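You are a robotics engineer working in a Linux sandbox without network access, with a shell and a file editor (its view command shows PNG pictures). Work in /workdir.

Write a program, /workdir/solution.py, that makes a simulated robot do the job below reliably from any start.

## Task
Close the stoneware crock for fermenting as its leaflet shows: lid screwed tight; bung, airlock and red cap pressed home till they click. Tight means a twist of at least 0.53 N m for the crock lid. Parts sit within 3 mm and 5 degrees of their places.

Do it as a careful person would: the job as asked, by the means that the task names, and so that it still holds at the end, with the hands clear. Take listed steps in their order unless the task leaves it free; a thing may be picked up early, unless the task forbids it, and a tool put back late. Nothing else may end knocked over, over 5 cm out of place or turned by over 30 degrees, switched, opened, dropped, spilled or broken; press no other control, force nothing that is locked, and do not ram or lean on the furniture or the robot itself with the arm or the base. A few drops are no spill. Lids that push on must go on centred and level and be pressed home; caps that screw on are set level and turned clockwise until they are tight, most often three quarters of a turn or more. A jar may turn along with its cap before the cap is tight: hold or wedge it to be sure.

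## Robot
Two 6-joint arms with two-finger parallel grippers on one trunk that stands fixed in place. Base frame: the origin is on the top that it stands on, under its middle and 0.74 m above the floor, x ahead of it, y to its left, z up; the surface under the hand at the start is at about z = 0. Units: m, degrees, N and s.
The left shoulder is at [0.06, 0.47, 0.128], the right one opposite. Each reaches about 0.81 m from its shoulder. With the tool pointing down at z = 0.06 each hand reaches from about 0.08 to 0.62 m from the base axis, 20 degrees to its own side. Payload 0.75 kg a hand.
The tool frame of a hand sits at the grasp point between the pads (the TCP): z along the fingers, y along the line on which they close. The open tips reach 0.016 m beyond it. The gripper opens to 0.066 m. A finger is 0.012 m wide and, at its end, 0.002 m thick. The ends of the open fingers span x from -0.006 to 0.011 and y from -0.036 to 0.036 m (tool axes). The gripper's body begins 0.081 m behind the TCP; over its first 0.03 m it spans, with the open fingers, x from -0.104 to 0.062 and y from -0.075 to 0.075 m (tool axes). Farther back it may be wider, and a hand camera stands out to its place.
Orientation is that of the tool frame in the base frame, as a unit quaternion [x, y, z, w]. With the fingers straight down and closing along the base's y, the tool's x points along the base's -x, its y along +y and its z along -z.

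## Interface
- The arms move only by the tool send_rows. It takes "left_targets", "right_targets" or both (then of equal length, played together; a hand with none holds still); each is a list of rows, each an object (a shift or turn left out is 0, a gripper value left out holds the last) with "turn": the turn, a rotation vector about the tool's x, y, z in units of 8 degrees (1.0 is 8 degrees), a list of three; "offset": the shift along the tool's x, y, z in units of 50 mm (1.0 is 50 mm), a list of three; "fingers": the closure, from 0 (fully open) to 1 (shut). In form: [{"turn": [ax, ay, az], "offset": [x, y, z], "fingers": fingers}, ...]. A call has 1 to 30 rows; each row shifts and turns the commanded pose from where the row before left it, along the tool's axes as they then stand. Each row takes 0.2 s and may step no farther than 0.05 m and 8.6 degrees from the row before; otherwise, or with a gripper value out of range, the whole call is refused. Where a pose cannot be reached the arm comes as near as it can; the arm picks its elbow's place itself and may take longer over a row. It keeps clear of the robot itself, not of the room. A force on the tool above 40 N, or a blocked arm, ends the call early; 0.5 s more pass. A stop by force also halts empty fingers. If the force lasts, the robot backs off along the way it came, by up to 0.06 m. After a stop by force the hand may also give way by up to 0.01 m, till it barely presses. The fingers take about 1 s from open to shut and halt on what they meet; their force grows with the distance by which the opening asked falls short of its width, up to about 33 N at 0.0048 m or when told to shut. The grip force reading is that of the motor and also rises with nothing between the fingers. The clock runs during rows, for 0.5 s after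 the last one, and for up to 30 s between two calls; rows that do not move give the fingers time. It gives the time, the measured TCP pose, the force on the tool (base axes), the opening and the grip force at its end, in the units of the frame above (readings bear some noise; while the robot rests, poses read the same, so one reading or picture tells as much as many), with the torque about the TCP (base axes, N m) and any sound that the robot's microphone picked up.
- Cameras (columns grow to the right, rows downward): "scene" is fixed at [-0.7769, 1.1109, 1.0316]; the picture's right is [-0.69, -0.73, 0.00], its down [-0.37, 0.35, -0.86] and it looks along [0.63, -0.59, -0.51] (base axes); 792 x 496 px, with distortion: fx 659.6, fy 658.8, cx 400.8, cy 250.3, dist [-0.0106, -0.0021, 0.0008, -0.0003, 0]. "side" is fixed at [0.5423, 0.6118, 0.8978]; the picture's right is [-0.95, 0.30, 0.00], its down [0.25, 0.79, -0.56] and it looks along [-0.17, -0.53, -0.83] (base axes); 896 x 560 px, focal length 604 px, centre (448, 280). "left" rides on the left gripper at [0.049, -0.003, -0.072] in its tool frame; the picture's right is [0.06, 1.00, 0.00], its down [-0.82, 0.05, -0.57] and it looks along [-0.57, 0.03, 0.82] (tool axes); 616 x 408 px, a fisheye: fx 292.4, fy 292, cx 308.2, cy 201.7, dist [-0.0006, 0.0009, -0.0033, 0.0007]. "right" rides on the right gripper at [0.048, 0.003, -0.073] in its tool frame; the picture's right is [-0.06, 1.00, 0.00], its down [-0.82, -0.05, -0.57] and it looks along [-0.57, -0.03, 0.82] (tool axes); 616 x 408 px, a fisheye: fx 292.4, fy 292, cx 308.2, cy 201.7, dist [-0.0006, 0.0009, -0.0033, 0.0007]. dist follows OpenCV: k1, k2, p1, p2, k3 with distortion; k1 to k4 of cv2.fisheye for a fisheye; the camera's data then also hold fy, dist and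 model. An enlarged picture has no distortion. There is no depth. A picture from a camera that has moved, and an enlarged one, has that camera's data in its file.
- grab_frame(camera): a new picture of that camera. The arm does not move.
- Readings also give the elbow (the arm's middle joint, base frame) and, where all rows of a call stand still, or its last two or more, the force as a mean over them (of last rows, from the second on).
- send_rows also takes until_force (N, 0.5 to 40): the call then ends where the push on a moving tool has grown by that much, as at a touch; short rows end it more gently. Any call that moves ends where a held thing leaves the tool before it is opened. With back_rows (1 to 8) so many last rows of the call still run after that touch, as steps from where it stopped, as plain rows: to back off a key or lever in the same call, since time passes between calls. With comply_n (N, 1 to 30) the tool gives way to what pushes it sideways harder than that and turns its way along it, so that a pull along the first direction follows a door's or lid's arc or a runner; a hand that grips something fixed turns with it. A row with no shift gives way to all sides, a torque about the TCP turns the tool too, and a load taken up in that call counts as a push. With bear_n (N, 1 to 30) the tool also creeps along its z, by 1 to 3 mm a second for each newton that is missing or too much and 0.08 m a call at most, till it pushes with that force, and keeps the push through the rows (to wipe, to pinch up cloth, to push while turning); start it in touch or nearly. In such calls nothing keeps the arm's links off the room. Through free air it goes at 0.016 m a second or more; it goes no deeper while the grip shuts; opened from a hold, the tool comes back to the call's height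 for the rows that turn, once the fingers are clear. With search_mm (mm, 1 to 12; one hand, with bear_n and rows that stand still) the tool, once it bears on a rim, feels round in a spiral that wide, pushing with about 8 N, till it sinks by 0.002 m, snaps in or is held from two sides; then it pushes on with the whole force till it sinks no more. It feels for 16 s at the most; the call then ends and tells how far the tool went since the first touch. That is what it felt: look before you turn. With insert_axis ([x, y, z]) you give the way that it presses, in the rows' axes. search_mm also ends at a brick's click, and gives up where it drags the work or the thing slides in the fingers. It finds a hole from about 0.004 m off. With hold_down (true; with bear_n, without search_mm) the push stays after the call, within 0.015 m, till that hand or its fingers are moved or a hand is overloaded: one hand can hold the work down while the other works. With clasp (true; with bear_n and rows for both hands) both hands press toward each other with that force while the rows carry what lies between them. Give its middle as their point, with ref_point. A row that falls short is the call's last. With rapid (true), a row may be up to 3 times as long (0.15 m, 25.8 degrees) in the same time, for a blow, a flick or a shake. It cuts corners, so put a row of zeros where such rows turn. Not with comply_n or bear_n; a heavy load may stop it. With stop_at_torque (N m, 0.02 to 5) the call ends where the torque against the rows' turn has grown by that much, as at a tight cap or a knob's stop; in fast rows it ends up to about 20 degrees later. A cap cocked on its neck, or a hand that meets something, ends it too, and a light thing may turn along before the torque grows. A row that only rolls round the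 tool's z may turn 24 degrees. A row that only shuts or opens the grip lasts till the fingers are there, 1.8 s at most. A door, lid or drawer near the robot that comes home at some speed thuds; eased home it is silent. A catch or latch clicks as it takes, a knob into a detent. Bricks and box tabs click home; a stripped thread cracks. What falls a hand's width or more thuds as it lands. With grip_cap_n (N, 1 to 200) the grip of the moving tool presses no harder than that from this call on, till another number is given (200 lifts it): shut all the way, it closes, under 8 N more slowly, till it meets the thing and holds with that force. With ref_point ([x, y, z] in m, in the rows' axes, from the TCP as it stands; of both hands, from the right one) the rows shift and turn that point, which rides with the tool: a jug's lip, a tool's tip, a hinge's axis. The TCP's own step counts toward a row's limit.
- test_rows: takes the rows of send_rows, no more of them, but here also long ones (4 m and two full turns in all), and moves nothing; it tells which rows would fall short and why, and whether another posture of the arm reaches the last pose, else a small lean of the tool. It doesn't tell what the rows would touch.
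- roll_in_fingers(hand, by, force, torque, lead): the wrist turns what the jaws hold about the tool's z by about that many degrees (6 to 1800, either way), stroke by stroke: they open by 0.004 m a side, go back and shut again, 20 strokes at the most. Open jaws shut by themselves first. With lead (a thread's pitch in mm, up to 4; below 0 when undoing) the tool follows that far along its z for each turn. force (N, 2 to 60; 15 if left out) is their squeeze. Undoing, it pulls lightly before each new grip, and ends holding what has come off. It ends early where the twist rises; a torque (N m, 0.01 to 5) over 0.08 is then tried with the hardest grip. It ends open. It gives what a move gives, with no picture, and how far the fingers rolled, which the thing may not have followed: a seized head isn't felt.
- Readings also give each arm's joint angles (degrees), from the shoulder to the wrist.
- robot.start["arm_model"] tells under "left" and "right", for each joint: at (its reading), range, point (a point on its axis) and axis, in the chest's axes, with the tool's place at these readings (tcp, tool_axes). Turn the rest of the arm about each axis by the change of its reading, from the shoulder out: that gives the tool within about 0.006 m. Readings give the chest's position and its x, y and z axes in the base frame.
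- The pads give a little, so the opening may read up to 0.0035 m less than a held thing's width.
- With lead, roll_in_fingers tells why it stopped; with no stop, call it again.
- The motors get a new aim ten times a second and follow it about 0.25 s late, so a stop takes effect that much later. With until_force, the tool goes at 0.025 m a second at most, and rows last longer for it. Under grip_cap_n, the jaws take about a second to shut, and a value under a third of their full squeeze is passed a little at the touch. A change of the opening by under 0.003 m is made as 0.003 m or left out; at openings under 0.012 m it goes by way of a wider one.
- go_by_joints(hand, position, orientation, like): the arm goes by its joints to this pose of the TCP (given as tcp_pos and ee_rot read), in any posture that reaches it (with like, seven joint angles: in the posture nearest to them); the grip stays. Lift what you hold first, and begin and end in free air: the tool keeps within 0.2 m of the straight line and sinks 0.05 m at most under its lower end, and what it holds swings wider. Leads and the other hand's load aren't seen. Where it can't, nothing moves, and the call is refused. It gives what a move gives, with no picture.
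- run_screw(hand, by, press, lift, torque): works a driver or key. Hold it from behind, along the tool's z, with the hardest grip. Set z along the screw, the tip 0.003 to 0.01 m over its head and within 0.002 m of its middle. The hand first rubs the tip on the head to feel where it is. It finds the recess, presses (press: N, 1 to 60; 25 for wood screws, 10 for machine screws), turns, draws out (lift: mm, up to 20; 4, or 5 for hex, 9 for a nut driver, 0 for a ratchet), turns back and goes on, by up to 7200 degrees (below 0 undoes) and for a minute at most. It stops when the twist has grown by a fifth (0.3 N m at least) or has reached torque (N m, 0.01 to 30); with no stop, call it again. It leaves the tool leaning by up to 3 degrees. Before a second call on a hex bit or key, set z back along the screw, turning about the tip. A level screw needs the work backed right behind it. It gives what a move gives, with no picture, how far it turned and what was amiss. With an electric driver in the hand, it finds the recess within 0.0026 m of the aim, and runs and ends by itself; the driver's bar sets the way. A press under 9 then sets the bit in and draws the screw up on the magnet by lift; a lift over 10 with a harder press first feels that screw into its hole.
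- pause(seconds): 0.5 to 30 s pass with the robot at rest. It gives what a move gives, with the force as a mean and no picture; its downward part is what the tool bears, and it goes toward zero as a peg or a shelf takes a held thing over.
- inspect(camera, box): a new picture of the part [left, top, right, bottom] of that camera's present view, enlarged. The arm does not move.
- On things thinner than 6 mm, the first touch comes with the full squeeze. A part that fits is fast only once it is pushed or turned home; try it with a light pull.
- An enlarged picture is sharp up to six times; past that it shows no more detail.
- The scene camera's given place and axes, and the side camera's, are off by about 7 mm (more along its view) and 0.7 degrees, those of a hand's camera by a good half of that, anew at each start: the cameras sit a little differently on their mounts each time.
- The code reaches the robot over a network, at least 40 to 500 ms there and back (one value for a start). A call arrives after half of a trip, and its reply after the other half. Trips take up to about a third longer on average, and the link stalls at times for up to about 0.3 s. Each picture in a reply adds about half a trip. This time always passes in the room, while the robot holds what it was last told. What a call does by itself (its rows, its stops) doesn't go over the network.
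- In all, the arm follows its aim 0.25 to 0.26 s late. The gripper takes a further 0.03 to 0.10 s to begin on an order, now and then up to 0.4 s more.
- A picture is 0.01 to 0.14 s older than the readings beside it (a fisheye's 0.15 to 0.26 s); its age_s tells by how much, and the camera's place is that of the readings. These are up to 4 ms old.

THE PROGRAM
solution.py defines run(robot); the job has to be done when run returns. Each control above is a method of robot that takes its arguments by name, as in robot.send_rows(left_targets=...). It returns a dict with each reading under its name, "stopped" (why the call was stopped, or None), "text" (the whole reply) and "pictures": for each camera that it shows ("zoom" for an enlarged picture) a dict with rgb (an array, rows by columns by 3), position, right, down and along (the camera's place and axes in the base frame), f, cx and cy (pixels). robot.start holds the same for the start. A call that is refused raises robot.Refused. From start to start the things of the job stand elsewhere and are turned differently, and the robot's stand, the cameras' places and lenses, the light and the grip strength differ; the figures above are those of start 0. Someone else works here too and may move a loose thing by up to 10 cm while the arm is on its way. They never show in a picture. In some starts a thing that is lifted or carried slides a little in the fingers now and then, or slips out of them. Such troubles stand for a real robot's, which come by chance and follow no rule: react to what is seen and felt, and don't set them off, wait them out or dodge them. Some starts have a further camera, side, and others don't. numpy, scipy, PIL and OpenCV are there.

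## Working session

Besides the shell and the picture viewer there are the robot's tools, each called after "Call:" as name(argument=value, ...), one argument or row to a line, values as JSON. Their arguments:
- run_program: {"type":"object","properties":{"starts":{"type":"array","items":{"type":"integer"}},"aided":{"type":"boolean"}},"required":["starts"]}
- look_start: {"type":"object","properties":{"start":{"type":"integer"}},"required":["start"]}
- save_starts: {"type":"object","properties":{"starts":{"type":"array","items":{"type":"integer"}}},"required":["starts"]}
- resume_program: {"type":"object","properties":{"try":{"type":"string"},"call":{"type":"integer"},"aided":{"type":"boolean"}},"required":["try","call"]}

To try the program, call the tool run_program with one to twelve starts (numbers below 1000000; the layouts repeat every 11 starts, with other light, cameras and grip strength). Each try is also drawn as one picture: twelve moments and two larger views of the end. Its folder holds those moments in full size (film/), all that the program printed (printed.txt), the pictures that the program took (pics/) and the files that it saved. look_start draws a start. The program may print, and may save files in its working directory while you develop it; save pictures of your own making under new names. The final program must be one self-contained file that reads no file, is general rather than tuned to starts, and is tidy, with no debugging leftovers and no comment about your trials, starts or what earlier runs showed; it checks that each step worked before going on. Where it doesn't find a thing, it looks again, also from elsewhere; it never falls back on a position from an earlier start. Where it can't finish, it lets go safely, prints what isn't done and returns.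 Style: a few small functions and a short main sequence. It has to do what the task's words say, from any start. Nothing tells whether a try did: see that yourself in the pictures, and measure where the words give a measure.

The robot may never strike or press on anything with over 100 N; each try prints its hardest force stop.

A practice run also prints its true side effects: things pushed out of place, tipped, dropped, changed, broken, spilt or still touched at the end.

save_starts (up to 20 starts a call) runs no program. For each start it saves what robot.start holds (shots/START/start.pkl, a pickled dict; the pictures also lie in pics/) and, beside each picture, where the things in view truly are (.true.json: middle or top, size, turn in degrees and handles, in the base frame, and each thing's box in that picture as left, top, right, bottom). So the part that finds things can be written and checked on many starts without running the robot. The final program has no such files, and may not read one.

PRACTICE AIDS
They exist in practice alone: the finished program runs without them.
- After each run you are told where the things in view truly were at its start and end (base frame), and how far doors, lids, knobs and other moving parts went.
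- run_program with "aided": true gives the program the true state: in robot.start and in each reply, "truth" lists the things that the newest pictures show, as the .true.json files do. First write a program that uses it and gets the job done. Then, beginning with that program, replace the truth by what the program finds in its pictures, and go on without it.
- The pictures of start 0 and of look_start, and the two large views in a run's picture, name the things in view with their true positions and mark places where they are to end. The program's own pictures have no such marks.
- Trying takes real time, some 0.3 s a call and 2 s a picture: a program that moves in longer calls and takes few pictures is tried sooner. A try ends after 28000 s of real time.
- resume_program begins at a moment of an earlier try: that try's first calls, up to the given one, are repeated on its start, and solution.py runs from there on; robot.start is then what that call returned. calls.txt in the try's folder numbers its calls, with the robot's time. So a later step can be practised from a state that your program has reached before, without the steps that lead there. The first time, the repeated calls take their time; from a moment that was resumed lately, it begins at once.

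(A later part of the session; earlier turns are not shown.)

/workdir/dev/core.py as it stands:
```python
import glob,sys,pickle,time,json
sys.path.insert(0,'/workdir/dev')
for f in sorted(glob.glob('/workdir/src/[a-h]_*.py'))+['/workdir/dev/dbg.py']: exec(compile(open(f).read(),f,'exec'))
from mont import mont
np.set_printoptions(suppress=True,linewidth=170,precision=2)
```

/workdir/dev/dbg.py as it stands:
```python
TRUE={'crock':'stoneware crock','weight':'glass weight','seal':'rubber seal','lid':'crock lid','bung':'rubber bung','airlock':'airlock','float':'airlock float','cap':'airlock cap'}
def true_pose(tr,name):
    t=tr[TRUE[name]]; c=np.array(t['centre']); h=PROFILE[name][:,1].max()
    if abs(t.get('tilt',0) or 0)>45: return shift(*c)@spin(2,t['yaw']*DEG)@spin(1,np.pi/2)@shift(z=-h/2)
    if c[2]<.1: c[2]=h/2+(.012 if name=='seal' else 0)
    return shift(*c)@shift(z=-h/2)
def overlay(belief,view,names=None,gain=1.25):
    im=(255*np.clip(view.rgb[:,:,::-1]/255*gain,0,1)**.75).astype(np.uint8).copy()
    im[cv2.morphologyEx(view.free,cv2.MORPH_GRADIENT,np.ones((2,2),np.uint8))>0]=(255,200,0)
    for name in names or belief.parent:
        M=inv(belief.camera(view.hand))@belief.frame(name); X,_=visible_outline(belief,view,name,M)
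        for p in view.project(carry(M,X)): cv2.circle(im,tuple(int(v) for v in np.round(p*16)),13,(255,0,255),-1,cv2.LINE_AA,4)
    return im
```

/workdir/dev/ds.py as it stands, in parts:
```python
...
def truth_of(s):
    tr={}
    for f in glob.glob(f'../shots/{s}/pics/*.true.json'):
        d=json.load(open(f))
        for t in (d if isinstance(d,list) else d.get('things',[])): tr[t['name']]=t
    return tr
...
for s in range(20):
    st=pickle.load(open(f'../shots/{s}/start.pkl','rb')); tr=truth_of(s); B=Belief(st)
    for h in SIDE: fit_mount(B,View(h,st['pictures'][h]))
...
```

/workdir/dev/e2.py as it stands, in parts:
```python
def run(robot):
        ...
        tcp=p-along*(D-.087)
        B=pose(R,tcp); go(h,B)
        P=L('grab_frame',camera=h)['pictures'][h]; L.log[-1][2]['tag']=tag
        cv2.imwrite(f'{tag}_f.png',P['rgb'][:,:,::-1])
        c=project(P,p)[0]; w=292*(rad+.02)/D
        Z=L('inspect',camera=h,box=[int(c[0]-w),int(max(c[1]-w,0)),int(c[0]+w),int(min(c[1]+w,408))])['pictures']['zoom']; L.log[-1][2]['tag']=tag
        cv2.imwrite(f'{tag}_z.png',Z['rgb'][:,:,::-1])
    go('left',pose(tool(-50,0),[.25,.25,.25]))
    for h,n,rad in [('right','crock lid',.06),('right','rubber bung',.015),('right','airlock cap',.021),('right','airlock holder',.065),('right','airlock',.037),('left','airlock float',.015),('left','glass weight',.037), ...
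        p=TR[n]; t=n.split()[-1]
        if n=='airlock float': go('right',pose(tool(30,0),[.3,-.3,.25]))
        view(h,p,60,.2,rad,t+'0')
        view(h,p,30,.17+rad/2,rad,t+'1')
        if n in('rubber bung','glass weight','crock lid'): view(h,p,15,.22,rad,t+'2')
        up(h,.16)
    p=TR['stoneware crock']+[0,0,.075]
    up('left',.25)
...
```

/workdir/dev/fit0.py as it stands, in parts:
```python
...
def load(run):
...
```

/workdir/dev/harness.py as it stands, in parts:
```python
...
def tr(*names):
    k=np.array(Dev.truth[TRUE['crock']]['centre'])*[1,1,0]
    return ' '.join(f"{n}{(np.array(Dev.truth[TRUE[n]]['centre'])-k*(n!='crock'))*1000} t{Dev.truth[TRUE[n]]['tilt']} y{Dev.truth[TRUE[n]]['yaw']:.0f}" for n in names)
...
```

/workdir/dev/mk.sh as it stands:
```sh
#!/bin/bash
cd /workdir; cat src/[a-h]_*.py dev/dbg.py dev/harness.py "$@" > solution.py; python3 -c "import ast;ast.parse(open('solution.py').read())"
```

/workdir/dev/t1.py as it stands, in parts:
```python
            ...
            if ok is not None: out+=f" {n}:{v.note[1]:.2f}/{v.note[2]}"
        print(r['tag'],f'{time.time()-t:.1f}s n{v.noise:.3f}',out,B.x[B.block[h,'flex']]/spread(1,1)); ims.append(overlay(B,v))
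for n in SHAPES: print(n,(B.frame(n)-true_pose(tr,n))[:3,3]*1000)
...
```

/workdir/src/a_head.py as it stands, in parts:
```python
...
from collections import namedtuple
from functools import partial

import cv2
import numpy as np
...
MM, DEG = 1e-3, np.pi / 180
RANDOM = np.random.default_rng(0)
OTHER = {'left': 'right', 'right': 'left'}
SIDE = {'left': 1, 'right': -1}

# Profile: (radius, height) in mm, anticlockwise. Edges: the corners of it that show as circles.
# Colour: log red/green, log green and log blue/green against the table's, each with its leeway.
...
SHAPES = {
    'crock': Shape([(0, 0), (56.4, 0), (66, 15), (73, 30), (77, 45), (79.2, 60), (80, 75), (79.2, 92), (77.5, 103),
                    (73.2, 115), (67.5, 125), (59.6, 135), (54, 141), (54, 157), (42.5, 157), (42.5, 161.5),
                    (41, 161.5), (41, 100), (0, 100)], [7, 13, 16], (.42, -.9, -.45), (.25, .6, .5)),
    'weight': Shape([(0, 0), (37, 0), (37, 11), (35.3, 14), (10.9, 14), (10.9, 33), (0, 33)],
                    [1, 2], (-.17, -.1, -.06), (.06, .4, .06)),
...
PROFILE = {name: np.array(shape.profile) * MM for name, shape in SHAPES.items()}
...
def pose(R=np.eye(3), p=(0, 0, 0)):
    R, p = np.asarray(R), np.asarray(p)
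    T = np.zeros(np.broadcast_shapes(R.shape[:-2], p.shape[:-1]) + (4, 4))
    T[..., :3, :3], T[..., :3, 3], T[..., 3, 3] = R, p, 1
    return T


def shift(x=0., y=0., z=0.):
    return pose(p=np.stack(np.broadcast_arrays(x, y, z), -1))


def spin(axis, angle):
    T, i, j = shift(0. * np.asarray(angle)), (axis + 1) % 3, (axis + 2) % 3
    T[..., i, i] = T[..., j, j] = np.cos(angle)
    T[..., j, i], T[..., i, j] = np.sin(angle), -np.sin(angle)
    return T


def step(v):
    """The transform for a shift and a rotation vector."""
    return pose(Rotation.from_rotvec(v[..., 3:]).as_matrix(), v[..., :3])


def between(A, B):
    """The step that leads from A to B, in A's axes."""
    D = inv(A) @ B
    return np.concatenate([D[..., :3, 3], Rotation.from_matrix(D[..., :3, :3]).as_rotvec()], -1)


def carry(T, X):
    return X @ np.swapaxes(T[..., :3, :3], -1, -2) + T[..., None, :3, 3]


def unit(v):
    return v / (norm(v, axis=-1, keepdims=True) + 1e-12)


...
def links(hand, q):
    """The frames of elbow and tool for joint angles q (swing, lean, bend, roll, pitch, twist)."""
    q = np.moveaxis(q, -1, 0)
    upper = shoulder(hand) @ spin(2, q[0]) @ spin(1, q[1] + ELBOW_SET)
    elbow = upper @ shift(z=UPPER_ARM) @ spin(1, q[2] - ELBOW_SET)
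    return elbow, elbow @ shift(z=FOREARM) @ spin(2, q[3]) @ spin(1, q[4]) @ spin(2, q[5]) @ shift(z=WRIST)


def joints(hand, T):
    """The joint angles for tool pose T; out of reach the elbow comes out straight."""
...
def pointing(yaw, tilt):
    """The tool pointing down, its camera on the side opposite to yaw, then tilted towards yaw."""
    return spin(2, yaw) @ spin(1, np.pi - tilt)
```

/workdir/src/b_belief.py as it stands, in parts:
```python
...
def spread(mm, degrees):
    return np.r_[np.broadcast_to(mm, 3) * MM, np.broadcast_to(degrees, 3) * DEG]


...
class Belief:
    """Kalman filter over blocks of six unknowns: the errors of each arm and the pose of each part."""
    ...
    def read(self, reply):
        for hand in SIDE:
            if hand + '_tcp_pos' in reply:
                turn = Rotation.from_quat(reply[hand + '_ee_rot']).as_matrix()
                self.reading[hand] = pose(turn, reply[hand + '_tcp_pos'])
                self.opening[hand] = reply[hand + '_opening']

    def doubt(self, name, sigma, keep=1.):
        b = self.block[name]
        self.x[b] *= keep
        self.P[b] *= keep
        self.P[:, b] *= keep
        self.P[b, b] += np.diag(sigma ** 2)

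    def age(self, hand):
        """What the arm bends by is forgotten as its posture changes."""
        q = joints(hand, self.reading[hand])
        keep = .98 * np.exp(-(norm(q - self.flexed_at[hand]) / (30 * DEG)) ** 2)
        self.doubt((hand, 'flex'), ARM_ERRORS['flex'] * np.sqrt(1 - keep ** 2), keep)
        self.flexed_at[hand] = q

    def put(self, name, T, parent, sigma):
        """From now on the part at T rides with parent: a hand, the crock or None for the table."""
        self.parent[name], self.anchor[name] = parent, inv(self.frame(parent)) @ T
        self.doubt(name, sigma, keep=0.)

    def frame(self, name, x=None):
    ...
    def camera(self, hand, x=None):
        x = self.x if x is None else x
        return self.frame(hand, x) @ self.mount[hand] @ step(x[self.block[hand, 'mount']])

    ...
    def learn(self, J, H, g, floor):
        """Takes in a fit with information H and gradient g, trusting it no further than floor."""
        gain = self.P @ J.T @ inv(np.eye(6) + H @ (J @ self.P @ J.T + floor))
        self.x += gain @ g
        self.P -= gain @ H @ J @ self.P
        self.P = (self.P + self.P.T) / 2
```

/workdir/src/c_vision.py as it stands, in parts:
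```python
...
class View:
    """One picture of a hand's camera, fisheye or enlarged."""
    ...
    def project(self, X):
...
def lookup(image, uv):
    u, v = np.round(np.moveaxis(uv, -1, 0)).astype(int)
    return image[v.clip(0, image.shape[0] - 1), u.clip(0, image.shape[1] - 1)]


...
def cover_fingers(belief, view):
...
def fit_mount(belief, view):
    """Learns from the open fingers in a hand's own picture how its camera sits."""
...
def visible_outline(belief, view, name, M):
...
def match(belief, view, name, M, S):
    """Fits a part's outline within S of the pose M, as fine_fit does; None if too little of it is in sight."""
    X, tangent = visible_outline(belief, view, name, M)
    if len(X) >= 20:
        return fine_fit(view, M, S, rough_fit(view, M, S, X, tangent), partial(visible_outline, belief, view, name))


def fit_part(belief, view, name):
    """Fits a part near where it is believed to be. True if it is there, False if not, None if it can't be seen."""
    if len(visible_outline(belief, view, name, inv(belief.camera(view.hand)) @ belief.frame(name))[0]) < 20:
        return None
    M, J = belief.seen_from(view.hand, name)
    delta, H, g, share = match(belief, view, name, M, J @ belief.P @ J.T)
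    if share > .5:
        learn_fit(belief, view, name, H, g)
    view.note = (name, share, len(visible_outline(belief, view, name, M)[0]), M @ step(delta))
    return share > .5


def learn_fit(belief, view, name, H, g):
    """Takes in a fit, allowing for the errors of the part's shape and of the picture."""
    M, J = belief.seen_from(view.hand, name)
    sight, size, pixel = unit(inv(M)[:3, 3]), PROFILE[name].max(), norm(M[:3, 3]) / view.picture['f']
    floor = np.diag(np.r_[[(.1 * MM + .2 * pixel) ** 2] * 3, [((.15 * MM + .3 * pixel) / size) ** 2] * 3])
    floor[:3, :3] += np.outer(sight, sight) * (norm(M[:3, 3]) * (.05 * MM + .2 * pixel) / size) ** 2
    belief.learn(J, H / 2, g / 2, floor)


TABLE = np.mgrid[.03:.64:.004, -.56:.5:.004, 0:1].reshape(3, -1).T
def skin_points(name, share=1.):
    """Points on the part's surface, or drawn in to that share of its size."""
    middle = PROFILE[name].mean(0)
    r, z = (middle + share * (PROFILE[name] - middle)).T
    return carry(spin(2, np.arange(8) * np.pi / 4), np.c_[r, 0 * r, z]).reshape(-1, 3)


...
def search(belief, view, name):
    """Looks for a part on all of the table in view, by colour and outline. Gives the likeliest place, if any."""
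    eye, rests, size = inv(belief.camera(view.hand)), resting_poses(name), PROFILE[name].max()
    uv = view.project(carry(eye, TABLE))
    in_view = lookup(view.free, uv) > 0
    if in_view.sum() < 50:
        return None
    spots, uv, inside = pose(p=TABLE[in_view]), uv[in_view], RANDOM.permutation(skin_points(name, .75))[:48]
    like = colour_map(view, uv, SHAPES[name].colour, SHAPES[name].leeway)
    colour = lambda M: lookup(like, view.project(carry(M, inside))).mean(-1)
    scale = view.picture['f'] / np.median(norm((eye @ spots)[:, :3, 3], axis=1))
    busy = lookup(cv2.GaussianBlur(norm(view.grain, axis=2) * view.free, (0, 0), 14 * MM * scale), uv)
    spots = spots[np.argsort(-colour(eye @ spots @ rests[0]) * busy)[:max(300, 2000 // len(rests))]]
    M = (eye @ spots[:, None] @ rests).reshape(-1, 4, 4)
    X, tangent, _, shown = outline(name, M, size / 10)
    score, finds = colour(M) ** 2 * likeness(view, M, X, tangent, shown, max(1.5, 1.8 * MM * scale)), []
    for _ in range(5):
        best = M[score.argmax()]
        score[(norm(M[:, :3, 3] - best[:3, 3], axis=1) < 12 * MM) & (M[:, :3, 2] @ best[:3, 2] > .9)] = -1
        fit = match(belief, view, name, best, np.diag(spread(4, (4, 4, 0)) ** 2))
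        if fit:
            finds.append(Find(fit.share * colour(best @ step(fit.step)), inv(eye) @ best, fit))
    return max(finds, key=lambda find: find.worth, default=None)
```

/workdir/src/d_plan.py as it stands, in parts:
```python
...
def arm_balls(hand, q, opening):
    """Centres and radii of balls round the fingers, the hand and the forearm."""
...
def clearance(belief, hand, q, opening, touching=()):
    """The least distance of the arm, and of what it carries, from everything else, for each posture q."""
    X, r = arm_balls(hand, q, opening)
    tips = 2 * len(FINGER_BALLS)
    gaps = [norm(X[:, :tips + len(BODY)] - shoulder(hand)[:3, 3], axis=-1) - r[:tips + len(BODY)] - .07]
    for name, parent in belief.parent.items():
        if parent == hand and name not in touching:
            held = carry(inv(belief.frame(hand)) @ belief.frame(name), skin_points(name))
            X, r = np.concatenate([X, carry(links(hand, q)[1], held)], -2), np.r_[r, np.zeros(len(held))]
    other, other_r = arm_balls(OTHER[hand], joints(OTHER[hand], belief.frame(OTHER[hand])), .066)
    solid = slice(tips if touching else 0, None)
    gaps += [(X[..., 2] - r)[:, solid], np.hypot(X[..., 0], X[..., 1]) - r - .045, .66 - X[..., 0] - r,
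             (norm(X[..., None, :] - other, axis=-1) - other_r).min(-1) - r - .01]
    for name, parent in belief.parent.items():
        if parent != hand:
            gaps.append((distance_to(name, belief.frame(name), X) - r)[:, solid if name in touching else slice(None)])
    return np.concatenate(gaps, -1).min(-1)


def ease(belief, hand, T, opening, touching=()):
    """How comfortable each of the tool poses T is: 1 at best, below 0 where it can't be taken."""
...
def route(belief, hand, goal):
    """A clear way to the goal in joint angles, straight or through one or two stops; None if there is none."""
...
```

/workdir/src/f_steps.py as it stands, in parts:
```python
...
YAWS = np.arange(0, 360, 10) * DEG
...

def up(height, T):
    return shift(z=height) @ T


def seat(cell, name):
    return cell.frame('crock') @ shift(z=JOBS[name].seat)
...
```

```bash
cd /workdir; cat > src/e_move.py <<'E'


# ---------------------------------------------------------------- moving and looking

class Trouble(Exception):
    """A step that went wrong and may be tried again."""


OPEN = .066
PLAY = np.array([.1, .75, .28, .1, .18, .15]) * DEG     # how far a joint's aim leads before it follows
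TIP = shift(3 * MM, 0, 13 * MM)
FINE, ROUGH = spread((.7, .7, 2), (.7, .7, 3)), spread((2, 2, 3), (1.5, 1.5, 3))


class Cell:
    """The robot together with what is known about it and its work."""

    def __init__(self, robot):
        self.robot, self.belief, self.felt = robot, Belief(robot.start), robot.start
        self.frame, self.slack = self.belief.frame, {hand: np.zeros(6) for hand in SIDE}
        self.moved, self.heard = False, ''

    def call(self, control, **arguments):
        try:
            reply = getattr(self.robot, control)(**arguments)
        except self.robot.Refused as refusal:
            raise Trouble(f'{control} was refused: {refusal}')
        self.belief.read(reply)
        self.felt, self.moved = {**self.felt, **reply}, control == 'send_rows'
        self.heard += str(reply.get('heard') or '')
        return reply

    def send(self, hand, rows, **options):
        """Plays the rows. True if they ended at the torque asked for; any other stop is trouble."""
        for first in range(0, len(rows), 30):
            stopped = self.call('send_rows', **{hand + '_targets': rows[first:first + 30]}, **options)['stopped']
            if stopped and 'torque grew' in stopped:
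                return True
            if stopped:
                raise Trouble(stopped)
        return False

    def play(self, hand, postures, **options):
        """Goes through the postures, from the present one on, taking up each joint's slack where it turns back."""
        aims = [joints(hand, self.belief.reading[hand]) + self.slack[hand]]
        for move in np.diff(postures, axis=0):
            slack = np.where(abs(move) > 1e-6, np.sign(move) * PLAY, self.slack[hand])
            aims.append(aims[-1] + move + slack - self.slack[hand])
            self.slack[hand] = slack
        path = links(hand, np.array(aims))[1]
        rows = [{'offset': list(v[:3] / .05), 'turn': list(v[3:] / (8 * DEG))} for v in between(path[:-1], path[1:])]
        return self.send(hand, rows, **options)

    def held(self, hand):
        return next((name for name, parent in self.belief.parent.items() if parent == hand), None)

    def miss(self, hand, T, goal):
        """The shift and turn in base axes from tool pose T to the goal, at the held part or else at the fingertips."""
        point = inv(self.frame(hand)) @ self.frame(self.held(hand)) if self.held(hand) else TIP
        v, R = between(T @ point, goal @ point), (T @ point)[:3, :3]
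        return np.concatenate([v[..., :3] @ R.T, v[..., 3:] @ R.T], -1)

    def near(self, hand, goal, allowed):
        return abs(self.miss(hand, self.frame(hand), goal) / allowed).max() < 1

    def glide(self, hand, goal, allowed=FINE):
        """One short move towards the goal. Joints whose sticking would do more harm than good stay as they are."""
        q = joints(hand, self.frame(hand))
        wanted, here = joints(hand, goal) - q, links(hand, q)[1]
        J = self.miss(hand, here, links(hand, q + 1e-6 * np.eye(6))[1]).T / 1e-6 / allowed[:, None]
        choices = []
        for used in np.array(list(np.ndindex((2,) * 6)))[1:]:
            move = np.linalg.lstsq(J * used, J @ wanted, rcond=1e-9)[0] * used
            unsure = used * (.06 * DEG + .03 * abs(move) + .1 * abs(np.sign(move) * PLAY - self.slack[hand]))
            choices.append((np.hypot(norm(J @ (move - wanted)), norm(J * unsure)), move))
        move = min(choices, key=lambda choice: choice[0])[1]
        count = 1 + int(abs(move).max() / (2 * DEG))
        self.play(hand, np.linspace(q, q + move, count + 1)[[*range(count + 1), -1]])

    def touches(self, hand):
        """Whether the hand bears on something with more than its joints' friction can feign."""
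        return self.felt[hand + '_wrist_force'][2] > 9

    def settle(self, hand, goal, allowed=FINE, tries=6):
        """Repeats short moves until the soft arm really rests at the goal, but not against something in the way."""
        strain = np.zeros(3)
        for _ in range(tries):
            if self.near(hand, goal, allowed) or self.touches(hand) or norm(strain) > 14 * MM:
                break
            self.glide(hand, goal, allowed)
            strain += self.miss(hand, self.frame(hand), goal)[:3]

    def lift(self, hand, height):
        goal = up(height, self.frame(hand))
        self.glide(hand, goal)
        if not self.near(hand, goal, spread(12, 10)):
            self.glide(hand, goal)

    def bearing(self, hand, force):
        """The options that make a call press straight down with this force."""
        return {'bear_n': force, 'insert_axis': list(-self.frame(hand)[2, :3])}

    def press(self, hand, force, **options):
        self.send(hand, [{}] * 7, **self.bearing(hand, force), **options)

    def travel(self, hand, goal):
        if not self.near(hand, goal, spread(10, 4)):
            postures = route(self.belief, hand, goal)
            if postures is None:
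                raise Trouble(f'no clear way for the {hand} hand')
            self.play(hand, postures)
            self.settle(hand, goal, spread(10, 4), 2)

    def fingers(self, hand, opening):
        if abs(self.belief.opening[hand] - min(opening, OPEN)) > 2 * MM:
            self.send(hand, [{'fingers': float(np.clip(1 - opening / OPEN, 0, 1))}, {}])

    def view(self, hand, around=None):
        """A new picture of the hand's camera, enlarged round the given points if there are any."""
        if self.moved:
            self.call('pause', seconds=.5)
        if around is None:
            picture = self.call('grab_frame', camera=hand)['pictures'][hand]
        else:
            wide = self.robot.start['pictures'][hand]
            uv = View(hand, wide).project(carry(inv(self.belief.camera(hand)), around))
            half = np.clip(.6 * np.ptp(uv, axis=0).max() + 8, 52, 180)
            middle = ((uv.min(0) + uv.max(0)) / 2).clip(half, np.array(wide['rgb'].shape[1::-1]) - half)
            box = [int(v) for v in np.r_[middle - half, middle + half]]
            picture = self.call('inspect', camera=hand, box=box)['pictures']['zoom']
        self.belief.age(hand), self.belief.age(OTHER[hand])
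        view = View(hand, picture)
        cover_fingers(self.belief, view)
        return view

    def look(self, hand, around=None):
        """Fits every known part in a new picture. Tells for each whether it was there, as fit_part does."""
        view = self.view(hand, around)
        return {name: fit_part(self.belief, view, name) for name in self.belief.parent}

    def skin(self, name, share=1.):
        return carry(self.frame(name), skin_points(name, share))


def rest(cell, *hands):
    for hand in hands:
        cell.travel(hand, shift(.2, .36 * SIDE[hand], .3) @ pointing(-40 * DEG * SIDE[hand], 0))


def watch(cell, hand, target, distance, tilts, across=None):
    """Brings the hand's camera to that distance from a point, if possible looking across the given direction."""
    yaw, tilt = (a.ravel() for a in np.meshgrid(YAWS, np.array(tilts) * DEG))
    T = shift(*target) @ pointing(yaw, tilt) @ shift(z=-distance) @ spin(1, 14 * DEG) @ shift(-.049, 0, .072)
    worth = ease(cell.belief, hand, T, OPEN)
    if worth.max() < .2:
        raise Trouble(f'the {hand} camera finds no place to look from')
    worth += -.15 * norm(joints(hand, T)[:, [3, 5]], axis=1) - 9 * (worth < .2) + .1 * RANDOM.random(len(T))
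    if across is not None:
        worth -= .4 * abs(T[:, :3, 1] @ across)
    cell.fingers(hand, OPEN)
    cell.travel(hand, T[worth.argmax()])
E
cat > src/f_find.py <<'E'


# ---------------------------------------------------------------- finding the parts

LOOKOUTS = [(.3, .03), (.15, .12), (.46, .16), (.3, .32), (.48, .36), (.14, .3), (.5, 0)]


def sliding(T, mm, degrees):
    """The spread of a part at T that may have slid and turned on what it rests on."""
    upward = abs(T[2, :3])
    return spread(mm * np.sqrt(1.001 - upward ** 2), degrees * upward * [1, 1, 0])


def spot(cell, view, name):
    """Searches a picture for a part, and takes the place for true if an enlarged picture bears it out."""
    found = search(cell.belief, view, name)
    if not found or found.worth < .28:
        return False
    close = cell.view(view.hand, carry(found.pose, skin_points(name, 1.5)))
    found = search(cell.belief, close, name)
    if not found or found.worth < .4:
        return False
    level = spread(8 if name == 'seal' else .5, (.3, .3, 0))
    cell.belief.put(name, found.pose, None, sliding(found.pose, 40, 15) + level)
    learn_fit(cell.belief, close, name, found.fit)
    return True


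def scan(cell, hand, target, distance, tilts, wanted):
    """Looks at a place on the table for the wanted parts. Gives those that are still missing."""
    try:
        watch(cell, hand, (*target, 0), distance, tilts)
    except Trouble:
        return wanted
    view = cell.view(hand)
    for name in cell.belief.parent:
        fit_part(cell.belief, view, name)
    return [name for name in wanted if not spot(cell, view, name)]


def survey(cell, wanted, at_least=0):
    """Looks over the table from above, then from aslant, until the wanted parts are found."""
    for tilts in ((10, 20, 30), (35, 45)):
        for first, last in ((0, 4), (4, None)):
            for hand in SIDE:
                for count, (x, y) in enumerate(LOOKOUTS[first:last]):
                    if wanted or count < at_least:
                        wanted = scan(cell, hand, (x, y * SIDE[hand]), .37, tilts, wanted)
                rest(cell, hand)
            if not wanted:
                return
    raise Trouble('not found: ' + ', '.join(wanted))


def find(cell, name):
    """Looks closely for a part where it was last, and if it has gone, everywhere else."""
    place = (cell.frame(name) @ shift(z=PROFILE[name][:, 1].max() / 2))[:2, 3]
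    hand = 'left' if place[1] > 0 else 'right'
    cell.belief.parent.pop(name)
    missing = scan(cell, hand, place, .25, (10, 20, 30), [name])
    rest(cell, hand)
    survey(cell, missing)


def get_bearings(cell):
    for hand in SIDE:
        fit_mount(cell.belief, View(hand, cell.robot.start['pictures'][hand]))
    rest(cell, *SIDE)
    survey(cell, list(SHAPES), at_least=3)
E
rm src/f_steps.py; cat > src/g_steps.py <<'E'


# ---------------------------------------------------------------- taking and placing

# Where the fingertips take a part (height on it, offset from its axis) and how wide it is there. Its seat above
# the crock's foot, how high over the seat it begins to go in, and how far it is led. The most it is pressed with.
Job = namedtuple('Job', 'height offset width seat entry led force')
JOBS = {name: Job(*np.array(job[:-1]) * MM, job[-1]) for name, job in {
    'weight': (19, 0, 21.8, 122, 40, 4, 2),
    'seal': (2.5, 48.5, 9, 158, 4, 2.5, 0),
    'lid': (27, 0, 39.6, 153, 9, 3, 3),
    'bung': (19, 0, 29.1, 178.4, 14, 9, 30),
    'airlock': (42, 0, 34.6, 184.6, 19, 14, 30),
    'float': (24.5, 0, 22.7, 213, 46, 27, 0),
    'cap': (4.5, 0, 41.6, 249, 10, 7, 30),
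}.items()}
CLICKING = ('bung', 'airlock', 'cap')
ROOM = 20 * MM      # how much wider than a part the fingers open
Grip = namedtuple('Grip', 'worth hand take give')


def seat(cell, name):
    return cell.frame('crock') @ shift(z=JOBS[name].seat)


def holds(height, offset, tilt):
    """The tool in a part's frame, for each way round its axis."""
    return spin(2, YAWS) @ shift(0, offset, height + 5 * MM * abs(np.sin(tilt))) @ pointing(0, tilt) @ inv(TIP)


def comfort(cell, hand, name, T, touching):
    """How well the hand can come down to each of the poses T, with a straight wrist and level fingers preferred."""
    worth = np.min([ease(cell.belief, hand, up(z, T), JOBS[name].width + ROOM, touching) for z in (0, .05)], 0)
    roll = abs(T[:, 2, 1])
    return worth - .15 * norm(joints(hand, T)[:, [3, 5]], axis=1) - roll - 9 * (roll > .4) - (worth < 0)


def plan_grip(cell, name, whim):
    """The hand, and its poses on the part at both ends, that make taking and placing easiest; whim varies that."""
    job, here, there = JOBS[name], cell.frame(name), seat(cell, name)
    tilts = np.array(range(45, 96, 5) if abs(here[2, 2]) < .5 else range(0, 46, 5)) * DEG
    grips, liking = [], whim * RANDOM.random(len(YAWS))
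    for hand, tilt, offset in product(SIDE, {*tilts, *-tilts}, {job.offset, -job.offset}):
        H = holds(job.height, offset, tilt)
        take = comfort(cell, hand, name, here @ H, (name,)) - liking
        give = comfort(cell, hand, name, there @ H, tuple(SHAPES))
        worth = min(take.max(), give.max()) + .1 * (take.max() + give.max()) - .5 * abs(tilt)
        grips.append(Grip(worth, hand, H[take.argmax()], H[give.argmax()]))
    return max(grips, key=lambda grip: grip.worth)


def gripping(cell, hand, name):
    width = JOBS[name].width
    return .5 * width < cell.belief.opening[hand] < width + 4 * MM and cell.felt[hand + '_grasp_force'] > 8


def grasp(cell, hand, name, hold):
    """Comes down on a part, watching it on the way, and closes the fingers with the tool at hold in its frame."""
    loose = cell.belief.parent[name] or name
    cell.fingers(hand, JOBS[name].width + ROOM)
    cell.travel(hand, up(.055, cell.frame(name) @ hold))
    for height, closely in ((.025, False), (.008, True)):
        cell.belief.doubt(loose, sliding(cell.frame(loose), 2, 2))
        if cell.look(hand, cell.skin(name) if closely else None)[name] is False:
            raise Trouble(f'the {name} is not where it was')
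        cell.settle(hand, up(height, cell.frame(name) @ hold), ROUGH, 2)
    goal = cell.frame(name) @ hold
    cell.settle(hand, goal, spread(1.2, (1, 1, 3)))
    if not cell.near(hand, goal, spread((4, 4, 4.5), 5)):
        raise Trouble(f'the fingers did not get down to the {name}')
    cell.fingers(hand, 0)
    if not gripping(cell, hand, name):
        raise Trouble(f'the fingers missed the {name}')


def take(cell, name, grip):
    grasp(cell, grip.hand, name, grip.take)
    cell.belief.put(name, cell.frame(name), grip.hand, spread(1.5, (3, 3, 0)))
    cell.lift(grip.hand, .05)
    cell.look(grip.hand)


def aim(cell, name, grip, height):
    """The tool pose that has the held part upright at that height over its seat, however it lies in the fingers."""
    in_hand, wanted = inv(cell.frame(grip.hand)) @ cell.frame(name), up(height, seat(cell, name))
    planned = wanted @ grip.give @ in_hand
    lean = np.cross(planned[:3, 2], wanted[:3, 2])
    upright = step(np.r_[0, 0, 0, unit(lean) * np.arccos(min(1, planned[:3, 2] @ wanted[:3, 2]))]) @ planned
    return pose(upright[:3, :3], wanted[:3, 3]) @ inv(in_hand)


def measure(cell, name, around=None):
    """Looks with both hands at a part and at what it goes on. Tells whether each of them was seen."""
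    looks = [cell.look(hand, around) for hand in SIDE]
    base = [other for other, parent in cell.belief.parent.items() if parent == 'crock' and other != name] + ['crock']
    return any(look[name] for look in looks), any(look[other] for look in looks for other in base)


def align(cell, name, grip):
    """Carries the part over its seat and lines it up there, with the other hand's camera looking from the side."""
    hand, entry = grip.hand, JOBS[name].entry
    cell.travel(hand, aim(cell, name, grip, entry + .025))
    watch(cell, OTHER[hand], up(entry, seat(cell, name))[:3, 3], .25, (55, 65, 75), cell.frame(hand)[:3, 1])
    cell.belief.doubt('crock', sliding(cell.frame('crock'), 3, 0))
    cell.belief.doubt(name, spread(2, (4, 4, 0)))
    measure(cell, name)
    for _ in range(4):
        cell.settle(hand, aim(cell, name, grip, entry + 7 * MM))
        cell.belief.doubt(name, spread(1, (2, 2, 0)))
        seen = measure(cell, name, np.r_[cell.skin(name), cell.skin(name) - [0, 0, .02]])
        if not gripping(cell, hand, name) or not all(seen):
            raise Trouble(f'the {name} was not seen over the crock')
        if cell.near(hand, aim(cell, name, grip, entry + 7 * MM), spread((2, 2, 5), (2, 2, 10))):
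            return
    raise Trouble(f'the {name} does not come into line')


def lower(cell, name, grip):
    job = JOBS[name]
    for height in np.linspace(job.entry + 3 * MM, job.led, 2 + int((job.entry - job.led) / (6 * MM))):
        cell.settle(grip.hand, aim(cell, name, grip, height), spread((.7, .7, 1.5), (1, 1, 3)), 2)


def push_home(cell, name, hand):
    """Presses harder and harder until the part clicks, feeling for the hole if it stands on the rim."""
    cell.heard = ''
    for force in (4, 9, 14, 19, 23, 27, 30):
        stuck = force == 14 and (inv(seat(cell, name)) @ cell.frame(name))[2, 3] > 6 * MM
        cell.press(hand, force, **({'search_mm': 3} if stuck else {}))
        if 'snap' in cell.heard or 'click' in cell.heard:
            return True
    return False


def let_go(cell, hand, name):
    if cell.touches(hand):
        cell.press(hand, 1)
    cell.fingers(hand, JOBS[name].width + ROOM)
    cell.lift(hand, .055)


def seated(cell, name, height):
    off = between(cell.frame('crock') @ shift(z=height), cell.frame(name))
    lean = np.arccos(min(1, cell.frame(name)[2, 2]))
    return norm(off[:2]) < 2.7 * MM and abs(off[2]) < (6 if name == 'weight' else 2.7) * MM and lean < 4 * DEG


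def place(cell, name, grip):
    """Sets the held part on its seat, presses it home if it is one that clicks, and checks where it has ended."""
    job, hand = JOBS[name], grip.hand
    align(cell, name, grip)
    lower(cell, name, grip)
    if name in CLICKING and not push_home(cell, name, hand):
        raise Trouble(f'the {name} did not click')
    if name not in CLICKING and job.force:
        cell.press(hand, job.force)
    leeway = spread(.3, (.3, .3, 0)) if name in CLICKING else spread(2.5, (3, 3, 0))
    cell.belief.put(name, seat(cell, name), 'crock', leeway)
    cell.belief.doubt('crock', sliding(cell.frame('crock'), 2, 0))
    let_go(cell, hand, name)
    if not measure(cell, name, cell.skin(name))[0] or not seated(cell, name, job.seat):
        raise Trouble(f'the {name} does not sit right')


# ---------------------------------------------------------------- screwing the lid

LID_TIGHT_AT, THREAD_PITCH = 148 * MM, 5 * MM
TIGHT = .8      # N m as read: the twist that is asked for, with a margin for the joints' friction


def plan_stroke(cell):
    """The hand, its pose on the lid's knob and the angle for a long and easy clockwise stroke."""
    lid, strokes = cell.frame('lid'), []
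    for hand, tilt in product(SIDE, np.arange(-25, 26, 5) * DEG):
        H = holds(28 * MM, 0, tilt) @ shift(1.5 * MM)
        worth = np.min([ease(cell.belief, hand, up(z, lid @ H), .06, tuple(SHAPES)) for z in (0, .05)], 0)
        for count in (6, 9, 13):
            least = np.min([np.roll(worth, k) for k in range(count + 1)], 0)
            strokes.append((least.max() + .04 * count - abs(tilt), hand, H[least.argmax()], count * YAWS[1]))
    return max(strokes, key=lambda stroke: stroke[0])[1:]


def turn_lid(cell, hand, angles, force, **options):
    """Presses the gripped lid down and turns it clockwise through the angles. Gives the angle reached and any stop."""
    axis, tool = shift(*cell.frame('lid')[:3, 3]), cell.frame(hand)
    postures = joints(hand, axis @ spin(2, -np.asarray(angles)) @ inv(axis) @ tool)
    stopped = cell.play(hand, postures, **cell.bearing(hand, force), **options)
    return between(cell.frame(hand) @ inv(tool), np.eye(4))[5], stopped


def tighten(cell, hand):
    """Turns on by small steps until the twist is there, pressing harder if the crock or the fingers give."""
    twist = 0
    for force in (10, 10, 10, 10, 10, 20, 20, 20, 20):
        turn_lid(cell, hand, np.array([0, 1, 2, 2]) * DEG, force)
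        twist = max(twist, cell.felt[hand + '_torque'][2])
        if twist >= TIGHT:
            break
    return twist


def screw_lid(cell):
    hand, hold, stroke = plan_stroke(cell)
    for _ in range(int(600 * DEG / stroke)):
        grasp(cell, hand, 'lid', hold)
        cell.press(hand, 10)
        angle, stopped = turn_lid(cell, hand, np.arange(0, stroke + DEG, 5 * DEG), 10, stop_at_torque=.45)
        twist = tighten(cell, hand) if stopped else 0
        lower_by = shift(z=-THREAD_PITCH * angle / (2 * np.pi))
        cell.belief.put('lid', cell.frame('lid') @ lower_by, 'crock', spread(.5, (.5, .5, 0)))
        let_go(cell, hand, 'lid')
        if stopped:
            break
    watch(cell, OTHER[hand], cell.frame('lid')[:3, 3], .25, (55, 65, 75))
    cell.belief.doubt('crock', sliding(cell.frame('crock'), 4, 0))
    cell.belief.doubt('lid', spread((0, 0, 1.5), (1, 1, 0)))
    measure(cell, 'lid')
    if twist < TIGHT - .1 or not seated(cell, 'lid', LID_TIGHT_AT):
        raise Trouble('the lid is not tight')
    cell.belief.put('lid', cell.frame('crock') @ shift(z=LID_TIGHT_AT), 'crock', spread(.3, (.2, .2, 0)))
E
cat > src/h_main.py <<'E'


# ---------------------------------------------------------------- the job

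def back_off(cell):
    """Gets both hands out of whatever they are in. What is still in the fingers stays there."""
    for hand in SIDE:
        name = cell.held(hand)
        if name and not gripping(cell, hand, name):
            cell.belief.put(name, cell.frame(name), None, spread(50, 0))
        if not cell.held(hand):
            cell.fingers(hand, cell.belief.opening[hand] + 12 * MM)
        if cell.frame(hand)[2, 3] < .3:
            cell.lift(hand, .05)
    rest(cell, *[hand for hand in SIDE if not cell.held(hand)])


def put_on(cell, name):
    grip = None
    for attempt in range(6):
        try:
            if cell.belief.parent.get(name) not in SIDE:
                find(cell, name)
                grip = plan_grip(cell, name, whim=.2 * attempt)
                take(cell, name, grip)
            place(cell, name, grip)
            return
        except Trouble as trouble:
            print(f'{name}: {trouble}')
            back_off(cell)
    raise Trouble(f'the {name} could not be put on')


def run(robot):
    cell, to_do = Cell(robot), list(JOBS)
    try:
        get_bearings(cell)
        while to_do:
            put_on(cell, to_do[0])
            rest(cell, *SIDE)
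            if to_do[0] == 'lid':
                screw_lid(cell)
                rest(cell, *SIDE)
            to_do.pop(0)
        print('The crock is closed.')
    except Trouble as trouble:
        print(f'Stopped, since {trouble}. Not done: {", ".join(to_do)}.')
E
python3 - <<'E'
s=open('src/a_head.py').read()
s=s.replace("from functools import partial\n","from functools import partial\nfrom itertools import product\n")
s=s.replace("SIDE = {'left': 1, 'right': -1}\n","SIDE = {'left': 1, 'right': -1}\nYAWS = np.arange(0, 360, 10) * DEG\n")
s=s.replace("def step(v):",'''def up(height, T):
    return shift(z=height) @ T


def step(v):''')
open('src/a_head.py','w').write(s)
s=open('src/c_vision.py').read()
s=s.replace("""    delta, H, g, share = match(belief, view, name, M, J @ belief.P @ J.T)
    if share > .5:
        learn_fit(belief, view, name, H, g)
    view.note = (name, share, len(visible_outline(belief, view, name, M)[0]), M @ step(delta))
    return share > .5
""","""    fit = match(belief, view, name, M, J @ belief.P @ J.T)
    if fit.share > .5:
        learn_fit(belief, view, name, fit)
    return bool(fit.share > .5)
""").replace("def learn_fit(belief, view, name, H, g):","def learn_fit(belief, view, name, fit):").replace("belief.learn(J, H / 2, g / 2, floor)","belief.learn(J, fit.H / 2, fit.g / 2, floor)")
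s=s.replace("    in_view = lookup(view.free, uv) > 0\n","    in_view = (lookup(view.free, uv) > 0) & (norm(carry(eye, TABLE), axis=1) < .6)\n")
open('src/c_vision.py','w').write(s)
s=open('src/d_plan.py').read()
s=s.replace("""    gaps += [(X[..., 2] - r)[:, solid], np.hypot(X[..., 0], X[..., 1]) - r - .045, .66 - X[..., 0] - r,
""","""    x, y, z = np.moveaxis(X, -1, 0)
    leaflet = np.maximum(.51 * z - .86 * (x - .48), .02 - y)
    gaps += [(np.minimum(z, leaflet) - r)[:, solid], np.hypot(x, y) - r - .045, .66 - x - r,
""")
open('src/d_plan.py','w').write(s)
E
cat > dev/t2.py <<'E'
from core import *
class C: pass
for s in range(11):
    st=pickle.load(open(f'../shots/{s}/start.pkl','rb')); tr={}
    for f in glob.glob(f'../shots/{s}/pics/*.true.json'):
        d=json.load(open(f))
        for t in (d if isinstance(d,list) else d.get('things',[])): tr[t['name']]=t
    c=C(); c.belief=B=Belief(st); c.frame=B.frame
    for h in SIDE: B.reading[h]=shift(.2, .36 * SIDE[h], .3) @ pointing(-40 * DEG * SIDE[h], 0)
    for n in SHAPES: B.put(n,true_pose(tr,n),None,spread(1,1))
    out=f'{s}'; t=time.time(); ho=tr['airlock holder']; HT=shift(*ho['centre'])@spin(2,ho['yaw']*DEG)
    for n in JOBS:
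        g=plan_grip(c,n,0); T1=c.frame(n)@g.take; T2=seat(c,n)@g.give
        tl=np.degrees(np.arcsin(-g.take[2,0])); w=JOBS[n].width+ROOM
        X,r=arm_balls(g.hand,joints(g.hand,T1),w); hd=(norm(np.maximum(abs(carry(inv(HT),X))-np.array(ho['size'])/2,0),axis=1)-r).min()*1000
        out+=f' {n}:{g.hand[0]}{tl:.0f}({ease(B,g.hand,T1,w,(n,)):.1f},{ease(B,g.hand,T2,w,tuple(SHAPES)):.1f})'+(f'H{hd:.0f}' if hd<10 else '')+(f'roll{T1[2,1]:.1f}' if abs(T1[2,1])>.05 else '')
        B.put(n,seat(c,n),'crock',spread(1,1))
        if n=='lid': h,H,a=plan_stroke(c); out+=f' [{h[0]}{np.degrees(np.arcsin(-H[2,0])):.0f} {a/DEG:.0f}]'
    print(out,f'{time.time()-t:.1f}s')
E
cd dev; python3 t2.py
```

```text
0 weight:l20(1.0,1.0) seal:l20(0.9,1.0) lid:r25(1.0,1.0) [r25 60] bung:r25(1.0,1.0) airlock:l-75(1.0,1.0) float:r35(1.0,1.0) cap:r35(1.0,1.0) 2.9s
1 weight:l0(1.0,1.0) seal:l0(1.0,1.0) lid:r20(1.0,1.0) [l15 130] bung:r20(1.0,1.0) airlock:r55(0.9,1.0) float:l15(1.0,1.0) cap:r30(1.0,1.0) 3.2s
2 weight:l0(1.0,1.0) seal:l0(1.0,1.0) lid:r30(1.0,1.0) [l15 130] bung:l15(1.0,1.0) airlock:r55(1.0,1.0) float:l15(1.0,1.0) cap:r40(1.0,1.0) 3.3s
3 weight:l0(1.0,1.0) seal:l5(1.0,1.0) lid:r40(1.0,1.0) [l15 130] bung:r20(1.0,1.0) airlock:r-60(1.0,1.0) float:l25(1.0,1.0) cap:r25(1.0,1.0) 3.3s
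4 weight:r25(1.0,1.0) seal:l15(1.0,1.0) lid:r5(1.0,1.0) [r5 130] bung:l25(1.0,1.0) airlock:r-85(0.3,0.5)H7roll0.2 float:l30(1.0,1.0) cap:r15(1.0,1.0) 3.5s
5 weight:l25(1.0,1.0) seal:l25(1.0,1.0) lid:r30(1.0,1.0) [l25 60] bung:l30(1.0,1.0) airlock:r50(0.9,1.0) float:r40(1.0,1.0) cap:r40(1.0,1.0) 2.7s
6 weight:r20(1.0,1.0) seal:l45(1.0,1.0) lid:r20(1.0,1.0) [r25 60] bung:r25(0.8,1.0) airlock:r-55(1.0,1.0)H4 float:r30(1.0,1.0) cap:r30(1.0,1.0) 2.8s
7 weight:l15(1.0,1.0) seal:l15(1.0,1.0) lid:r30(1.0,1.0) [l25 60] bung:l25(1.0,1.0) airlock:r55(1.0,1.0) float:r35(0.8,1.0) cap:r40(1.0,1.0) 3.1s
8 weight:l5(1.0,1.0) seal:l0(1.0,1.0) lid:r25(1.0,1.0) [l15 130] bung:l30(1.0,1.0) airlock:r55(1.0,1.0)roll0.2 float:l15(1.0,1.0) cap:r35(1.0,1.0) 3.3s
9 weight:r10(1.0,1.0) seal:l0(1.0,1.0) lid:r15(1.0,1.0) [l10 130] bung:r15(1.0,1.0) airlock:r50(0.9,1.0) float:l15(1.0,1.0) cap:r25(1.0,1.0) 3.5s
10 weight:r0(1.0,1.0) seal:l5(1.0,1.0) lid:r5(1.0,1.0) [r5 130] bung:r10(1.0,1.0) airlock:r50(0.9,1.0) float:l20(1.0,1.0) cap:r-20(1.0,1.0) 3.7s
```

```bash
cd /workdir; cat > dev/harness.py <<'E'

import pickle, time as _time, traceback, builtins
np.set_printoptions(suppress=True,linewidth=170,precision=1)
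class Dev:
    notes=''; log=[]; truth={}; n=0; last={}; cell=None; t0=_time.time(); lines=[]; fit=None
def note(*a):
    Dev.lines.append(f'[{Dev.n}] '+' '.join(str(x) for x in a))
def print(*a):
    note('PRINT',*a); builtins.print(f'[{Dev.n}]',*a)
def _strip(r):
    r=dict(r)
    if r.get('pictures'): r['pictures']={k:{a:b for a,b in p.items() if a!='rgb'} for k,p in r['pictures'].items()}
    return r
_init=Cell.__init__
def _i(s,robot):
    _init(s,robot); Dev.cell=s; Dev.log=[('start',{},_strip(robot.start))]; Dev.last.update(robot.start)
    Dev.truth.update({t['name']:t for t in robot.start.get('truth',[])})
Cell.__init__=_i
_call=Cell.call
def _c(s,control,**kw):
    r=_call(s,control,**kw); Dev.n+=1; rr=_strip(r); rr['n']=Dev.n; Dev.log.append((control,kw,rr)); Dev.last.update(r)
    for t in r.get('truth',[]):
        old=Dev.truth.get(t['name'])
        if old and t['name'] in TRUE.values() and norm(np.array(old['centre'])-t['centre'])>.004:
            n=[k for k in TRUE if TRUE[k]==t['name']][0]
            if s.belief.parent.get(n) not in SIDE: note('MOVED',n,old['centre'],'->',t['centre'],'tilt',t.get('tilt'))
        Dev.truth[t['name']]=t
    if r['stopped']: note('stopped:',r['stopped'])
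    if r.get('heard'): note('heard:',r['heard'])
    return r
Cell.call=_c
_view=Cell.view
def _v(s,hand,around=None):
    Dev.view=_view(s,hand,around); Dev.notes=''
    b=s.belief; Dev.log[-1][2]['belief']=pickle.dumps({k:getattr(b,k) for k in vars(b)})
    return Dev.view
Cell.view=_v
_match=match
def match(belief,view,name,M,S):
    f=_match(belief,view,name,M,S); Dev.fit=f; return f
_fit=fit_part
def fit_part(belief,view,name,*a,**k):
    ok=_fit(belief,view,name,*a,**k)
    if ok is not None: Dev.notes+=f' {name}{"" if ok else "!"}:{Dev.fit.share:.2f}'
    return ok
_look=Cell.look
def _l(s,hand,around=None):
    r=_look(s,hand,around); note(f'   look {hand}{"" if around is None else " zoom"}',Dev.notes)
    cv2.imwrite(f'o{Dev.n:03d}.jpg',overlay(s.belief,Dev.view)); return r
Cell.look=_l
_search=search
def search(belief,view,name,*a,**k):
    f=_search(belief,view,name,*a,**k)
    if f and f.worth>.2:
        T=f.pose@step(f.fit.step)@shift(z=PROFILE[name][:,1].max()/2); t=Dev.truth.get(TRUE[name])
        note(f'   search {name} {view.hand} {"wide" if view.picture.get("model")=="fisheye" else "zoom"} {f.worth:.2f} share {f.fit.share:.2f} at {T[:3,3]*1000} axis {T[:3,2]}',t and f"off {(T[:3,3]-t['centre'])*1000} axis.true {T[:3,2]@true_pose(Dev.truth,name)[:3,2]:.1f}")
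    return f
def tilt_of(T): return np.degrees(T[:2,2])
def fm(h): return f"F{np.array(Dev.last[h+'_wrist_force'])} M{np.array(Dev.last[h+'_torque'])*100} op{Dev.last[h+'_opening']*1000:.1f} g{Dev.last[h+'_grasp_force']}"
def tr(*names):
    if TRUE['crock'] not in Dev.truth: return ''
    k=np.array(Dev.truth[TRUE['crock']]['centre'])*[1,1,0]
    return ' '.join(f"{n}{(np.array(Dev.truth[TRUE[n]]['centre'])-k*(n!='crock'))*1000} t{Dev.truth[TRUE[n]]['tilt']} y{Dev.truth[TRUE[n]]['yaw']:.0f}" for n in names if TRUE[n] in Dev.truth)
def bel(n):
    c=Dev.cell
    if n not in c.belief.parent: return f'{n} lost'
    T=c.frame(n)@shift(z=PROFILE[n][:,1].max()/2); return f"bel{(T[:3,3]-c.frame('crock')[:3,3])*1000} tilt{tilt_of(T)} | true {tr(n)}"
def _wrap(fn,say):
    f=globals()[fn]
    def g(*a,**k):
        r=f(*a,**k); note(fn,say(r,*a,**k)); return r
    globals()[fn]=g
_wrap('plan_grip',lambda r,c,n,*a,**k: f"===== {n} {r.hand} tilt {np.degrees(np.arcsin(-r.take[2,0])):.0f} worth {r.worth:.2f}")
_wrap('grasp',lambda r,c,h,n,H: f"{n} miss{c.miss(h,c.frame(h),c.frame(n)@H)/spread(1,1)} {fm(h)}")
_wrap('take',lambda r,c,n,g: f"{bel(n)} {fm(g.hand)}")
_wrap('align',lambda r,c,n,g: f"{bel(n)} {fm(g.hand)}")
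_wrap('lower',lambda r,c,n,g: f"{bel(n)} {fm(g.hand)}")
_wrap('let_go',lambda r,c,h,n: f"{tr(n,'crock')} {fm(h)}")
_wrap('seated',lambda r,c,n,z: f"{r} {bel(n)}")
_wrap('turn_lid',lambda r,c,h,*a,**k: f"{r[0]/DEG:.0f} {r[1]} {tr('lid','crock')} {fm(h)}")
_press=Cell.press
def _p(s,h,f,**k):
    _press(s,h,f,**k); n=s.held(h); note('press',f,k or '',bel(n) if n else '',fm(h))
Cell.press=_p
def save():
    pickle.dump(Dev.log,open('log.pkl','wb')); open('notes.txt','w').write('\n'.join(Dev.lines)+f'\nreal {_time.time()-Dev.t0:.0f} s, cpu {_time.process_time():.0f} s\n')
def resume(robot,run,n):
    log=pickle.load(open(f'/workdir/runs/{run}/log.pkl','rb')); first=log[0][2]
    class R:
        def __getattr__(s,k): return getattr(robot,k)
    r=R(); r.start=dict(first); r.start['pictures']={k:dict(p,rgb=np.zeros((408,616,3),np.uint8)) for k,p in first['pictures'].items()}
    cell=Cell(r)
    for _,_,rep in log[1:n+1]:
        if 'belief' in rep:
            for k,v in pickle.loads(rep['belief']).items(): setattr(cell.belief,k,v)
        cell.belief.read(rep); cell.felt={**cell.felt,**rep}; Dev.last.update(rep); Dev.truth.update({t['name']:t for t in rep.get('truth',[])})
    Dev.log=log[:n+1]; Dev.n=n
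    return cell
main=run
def run(robot):
    try: main(robot)
    finally: save()
E
dev/mk.sh
```

```text
(no output)
```

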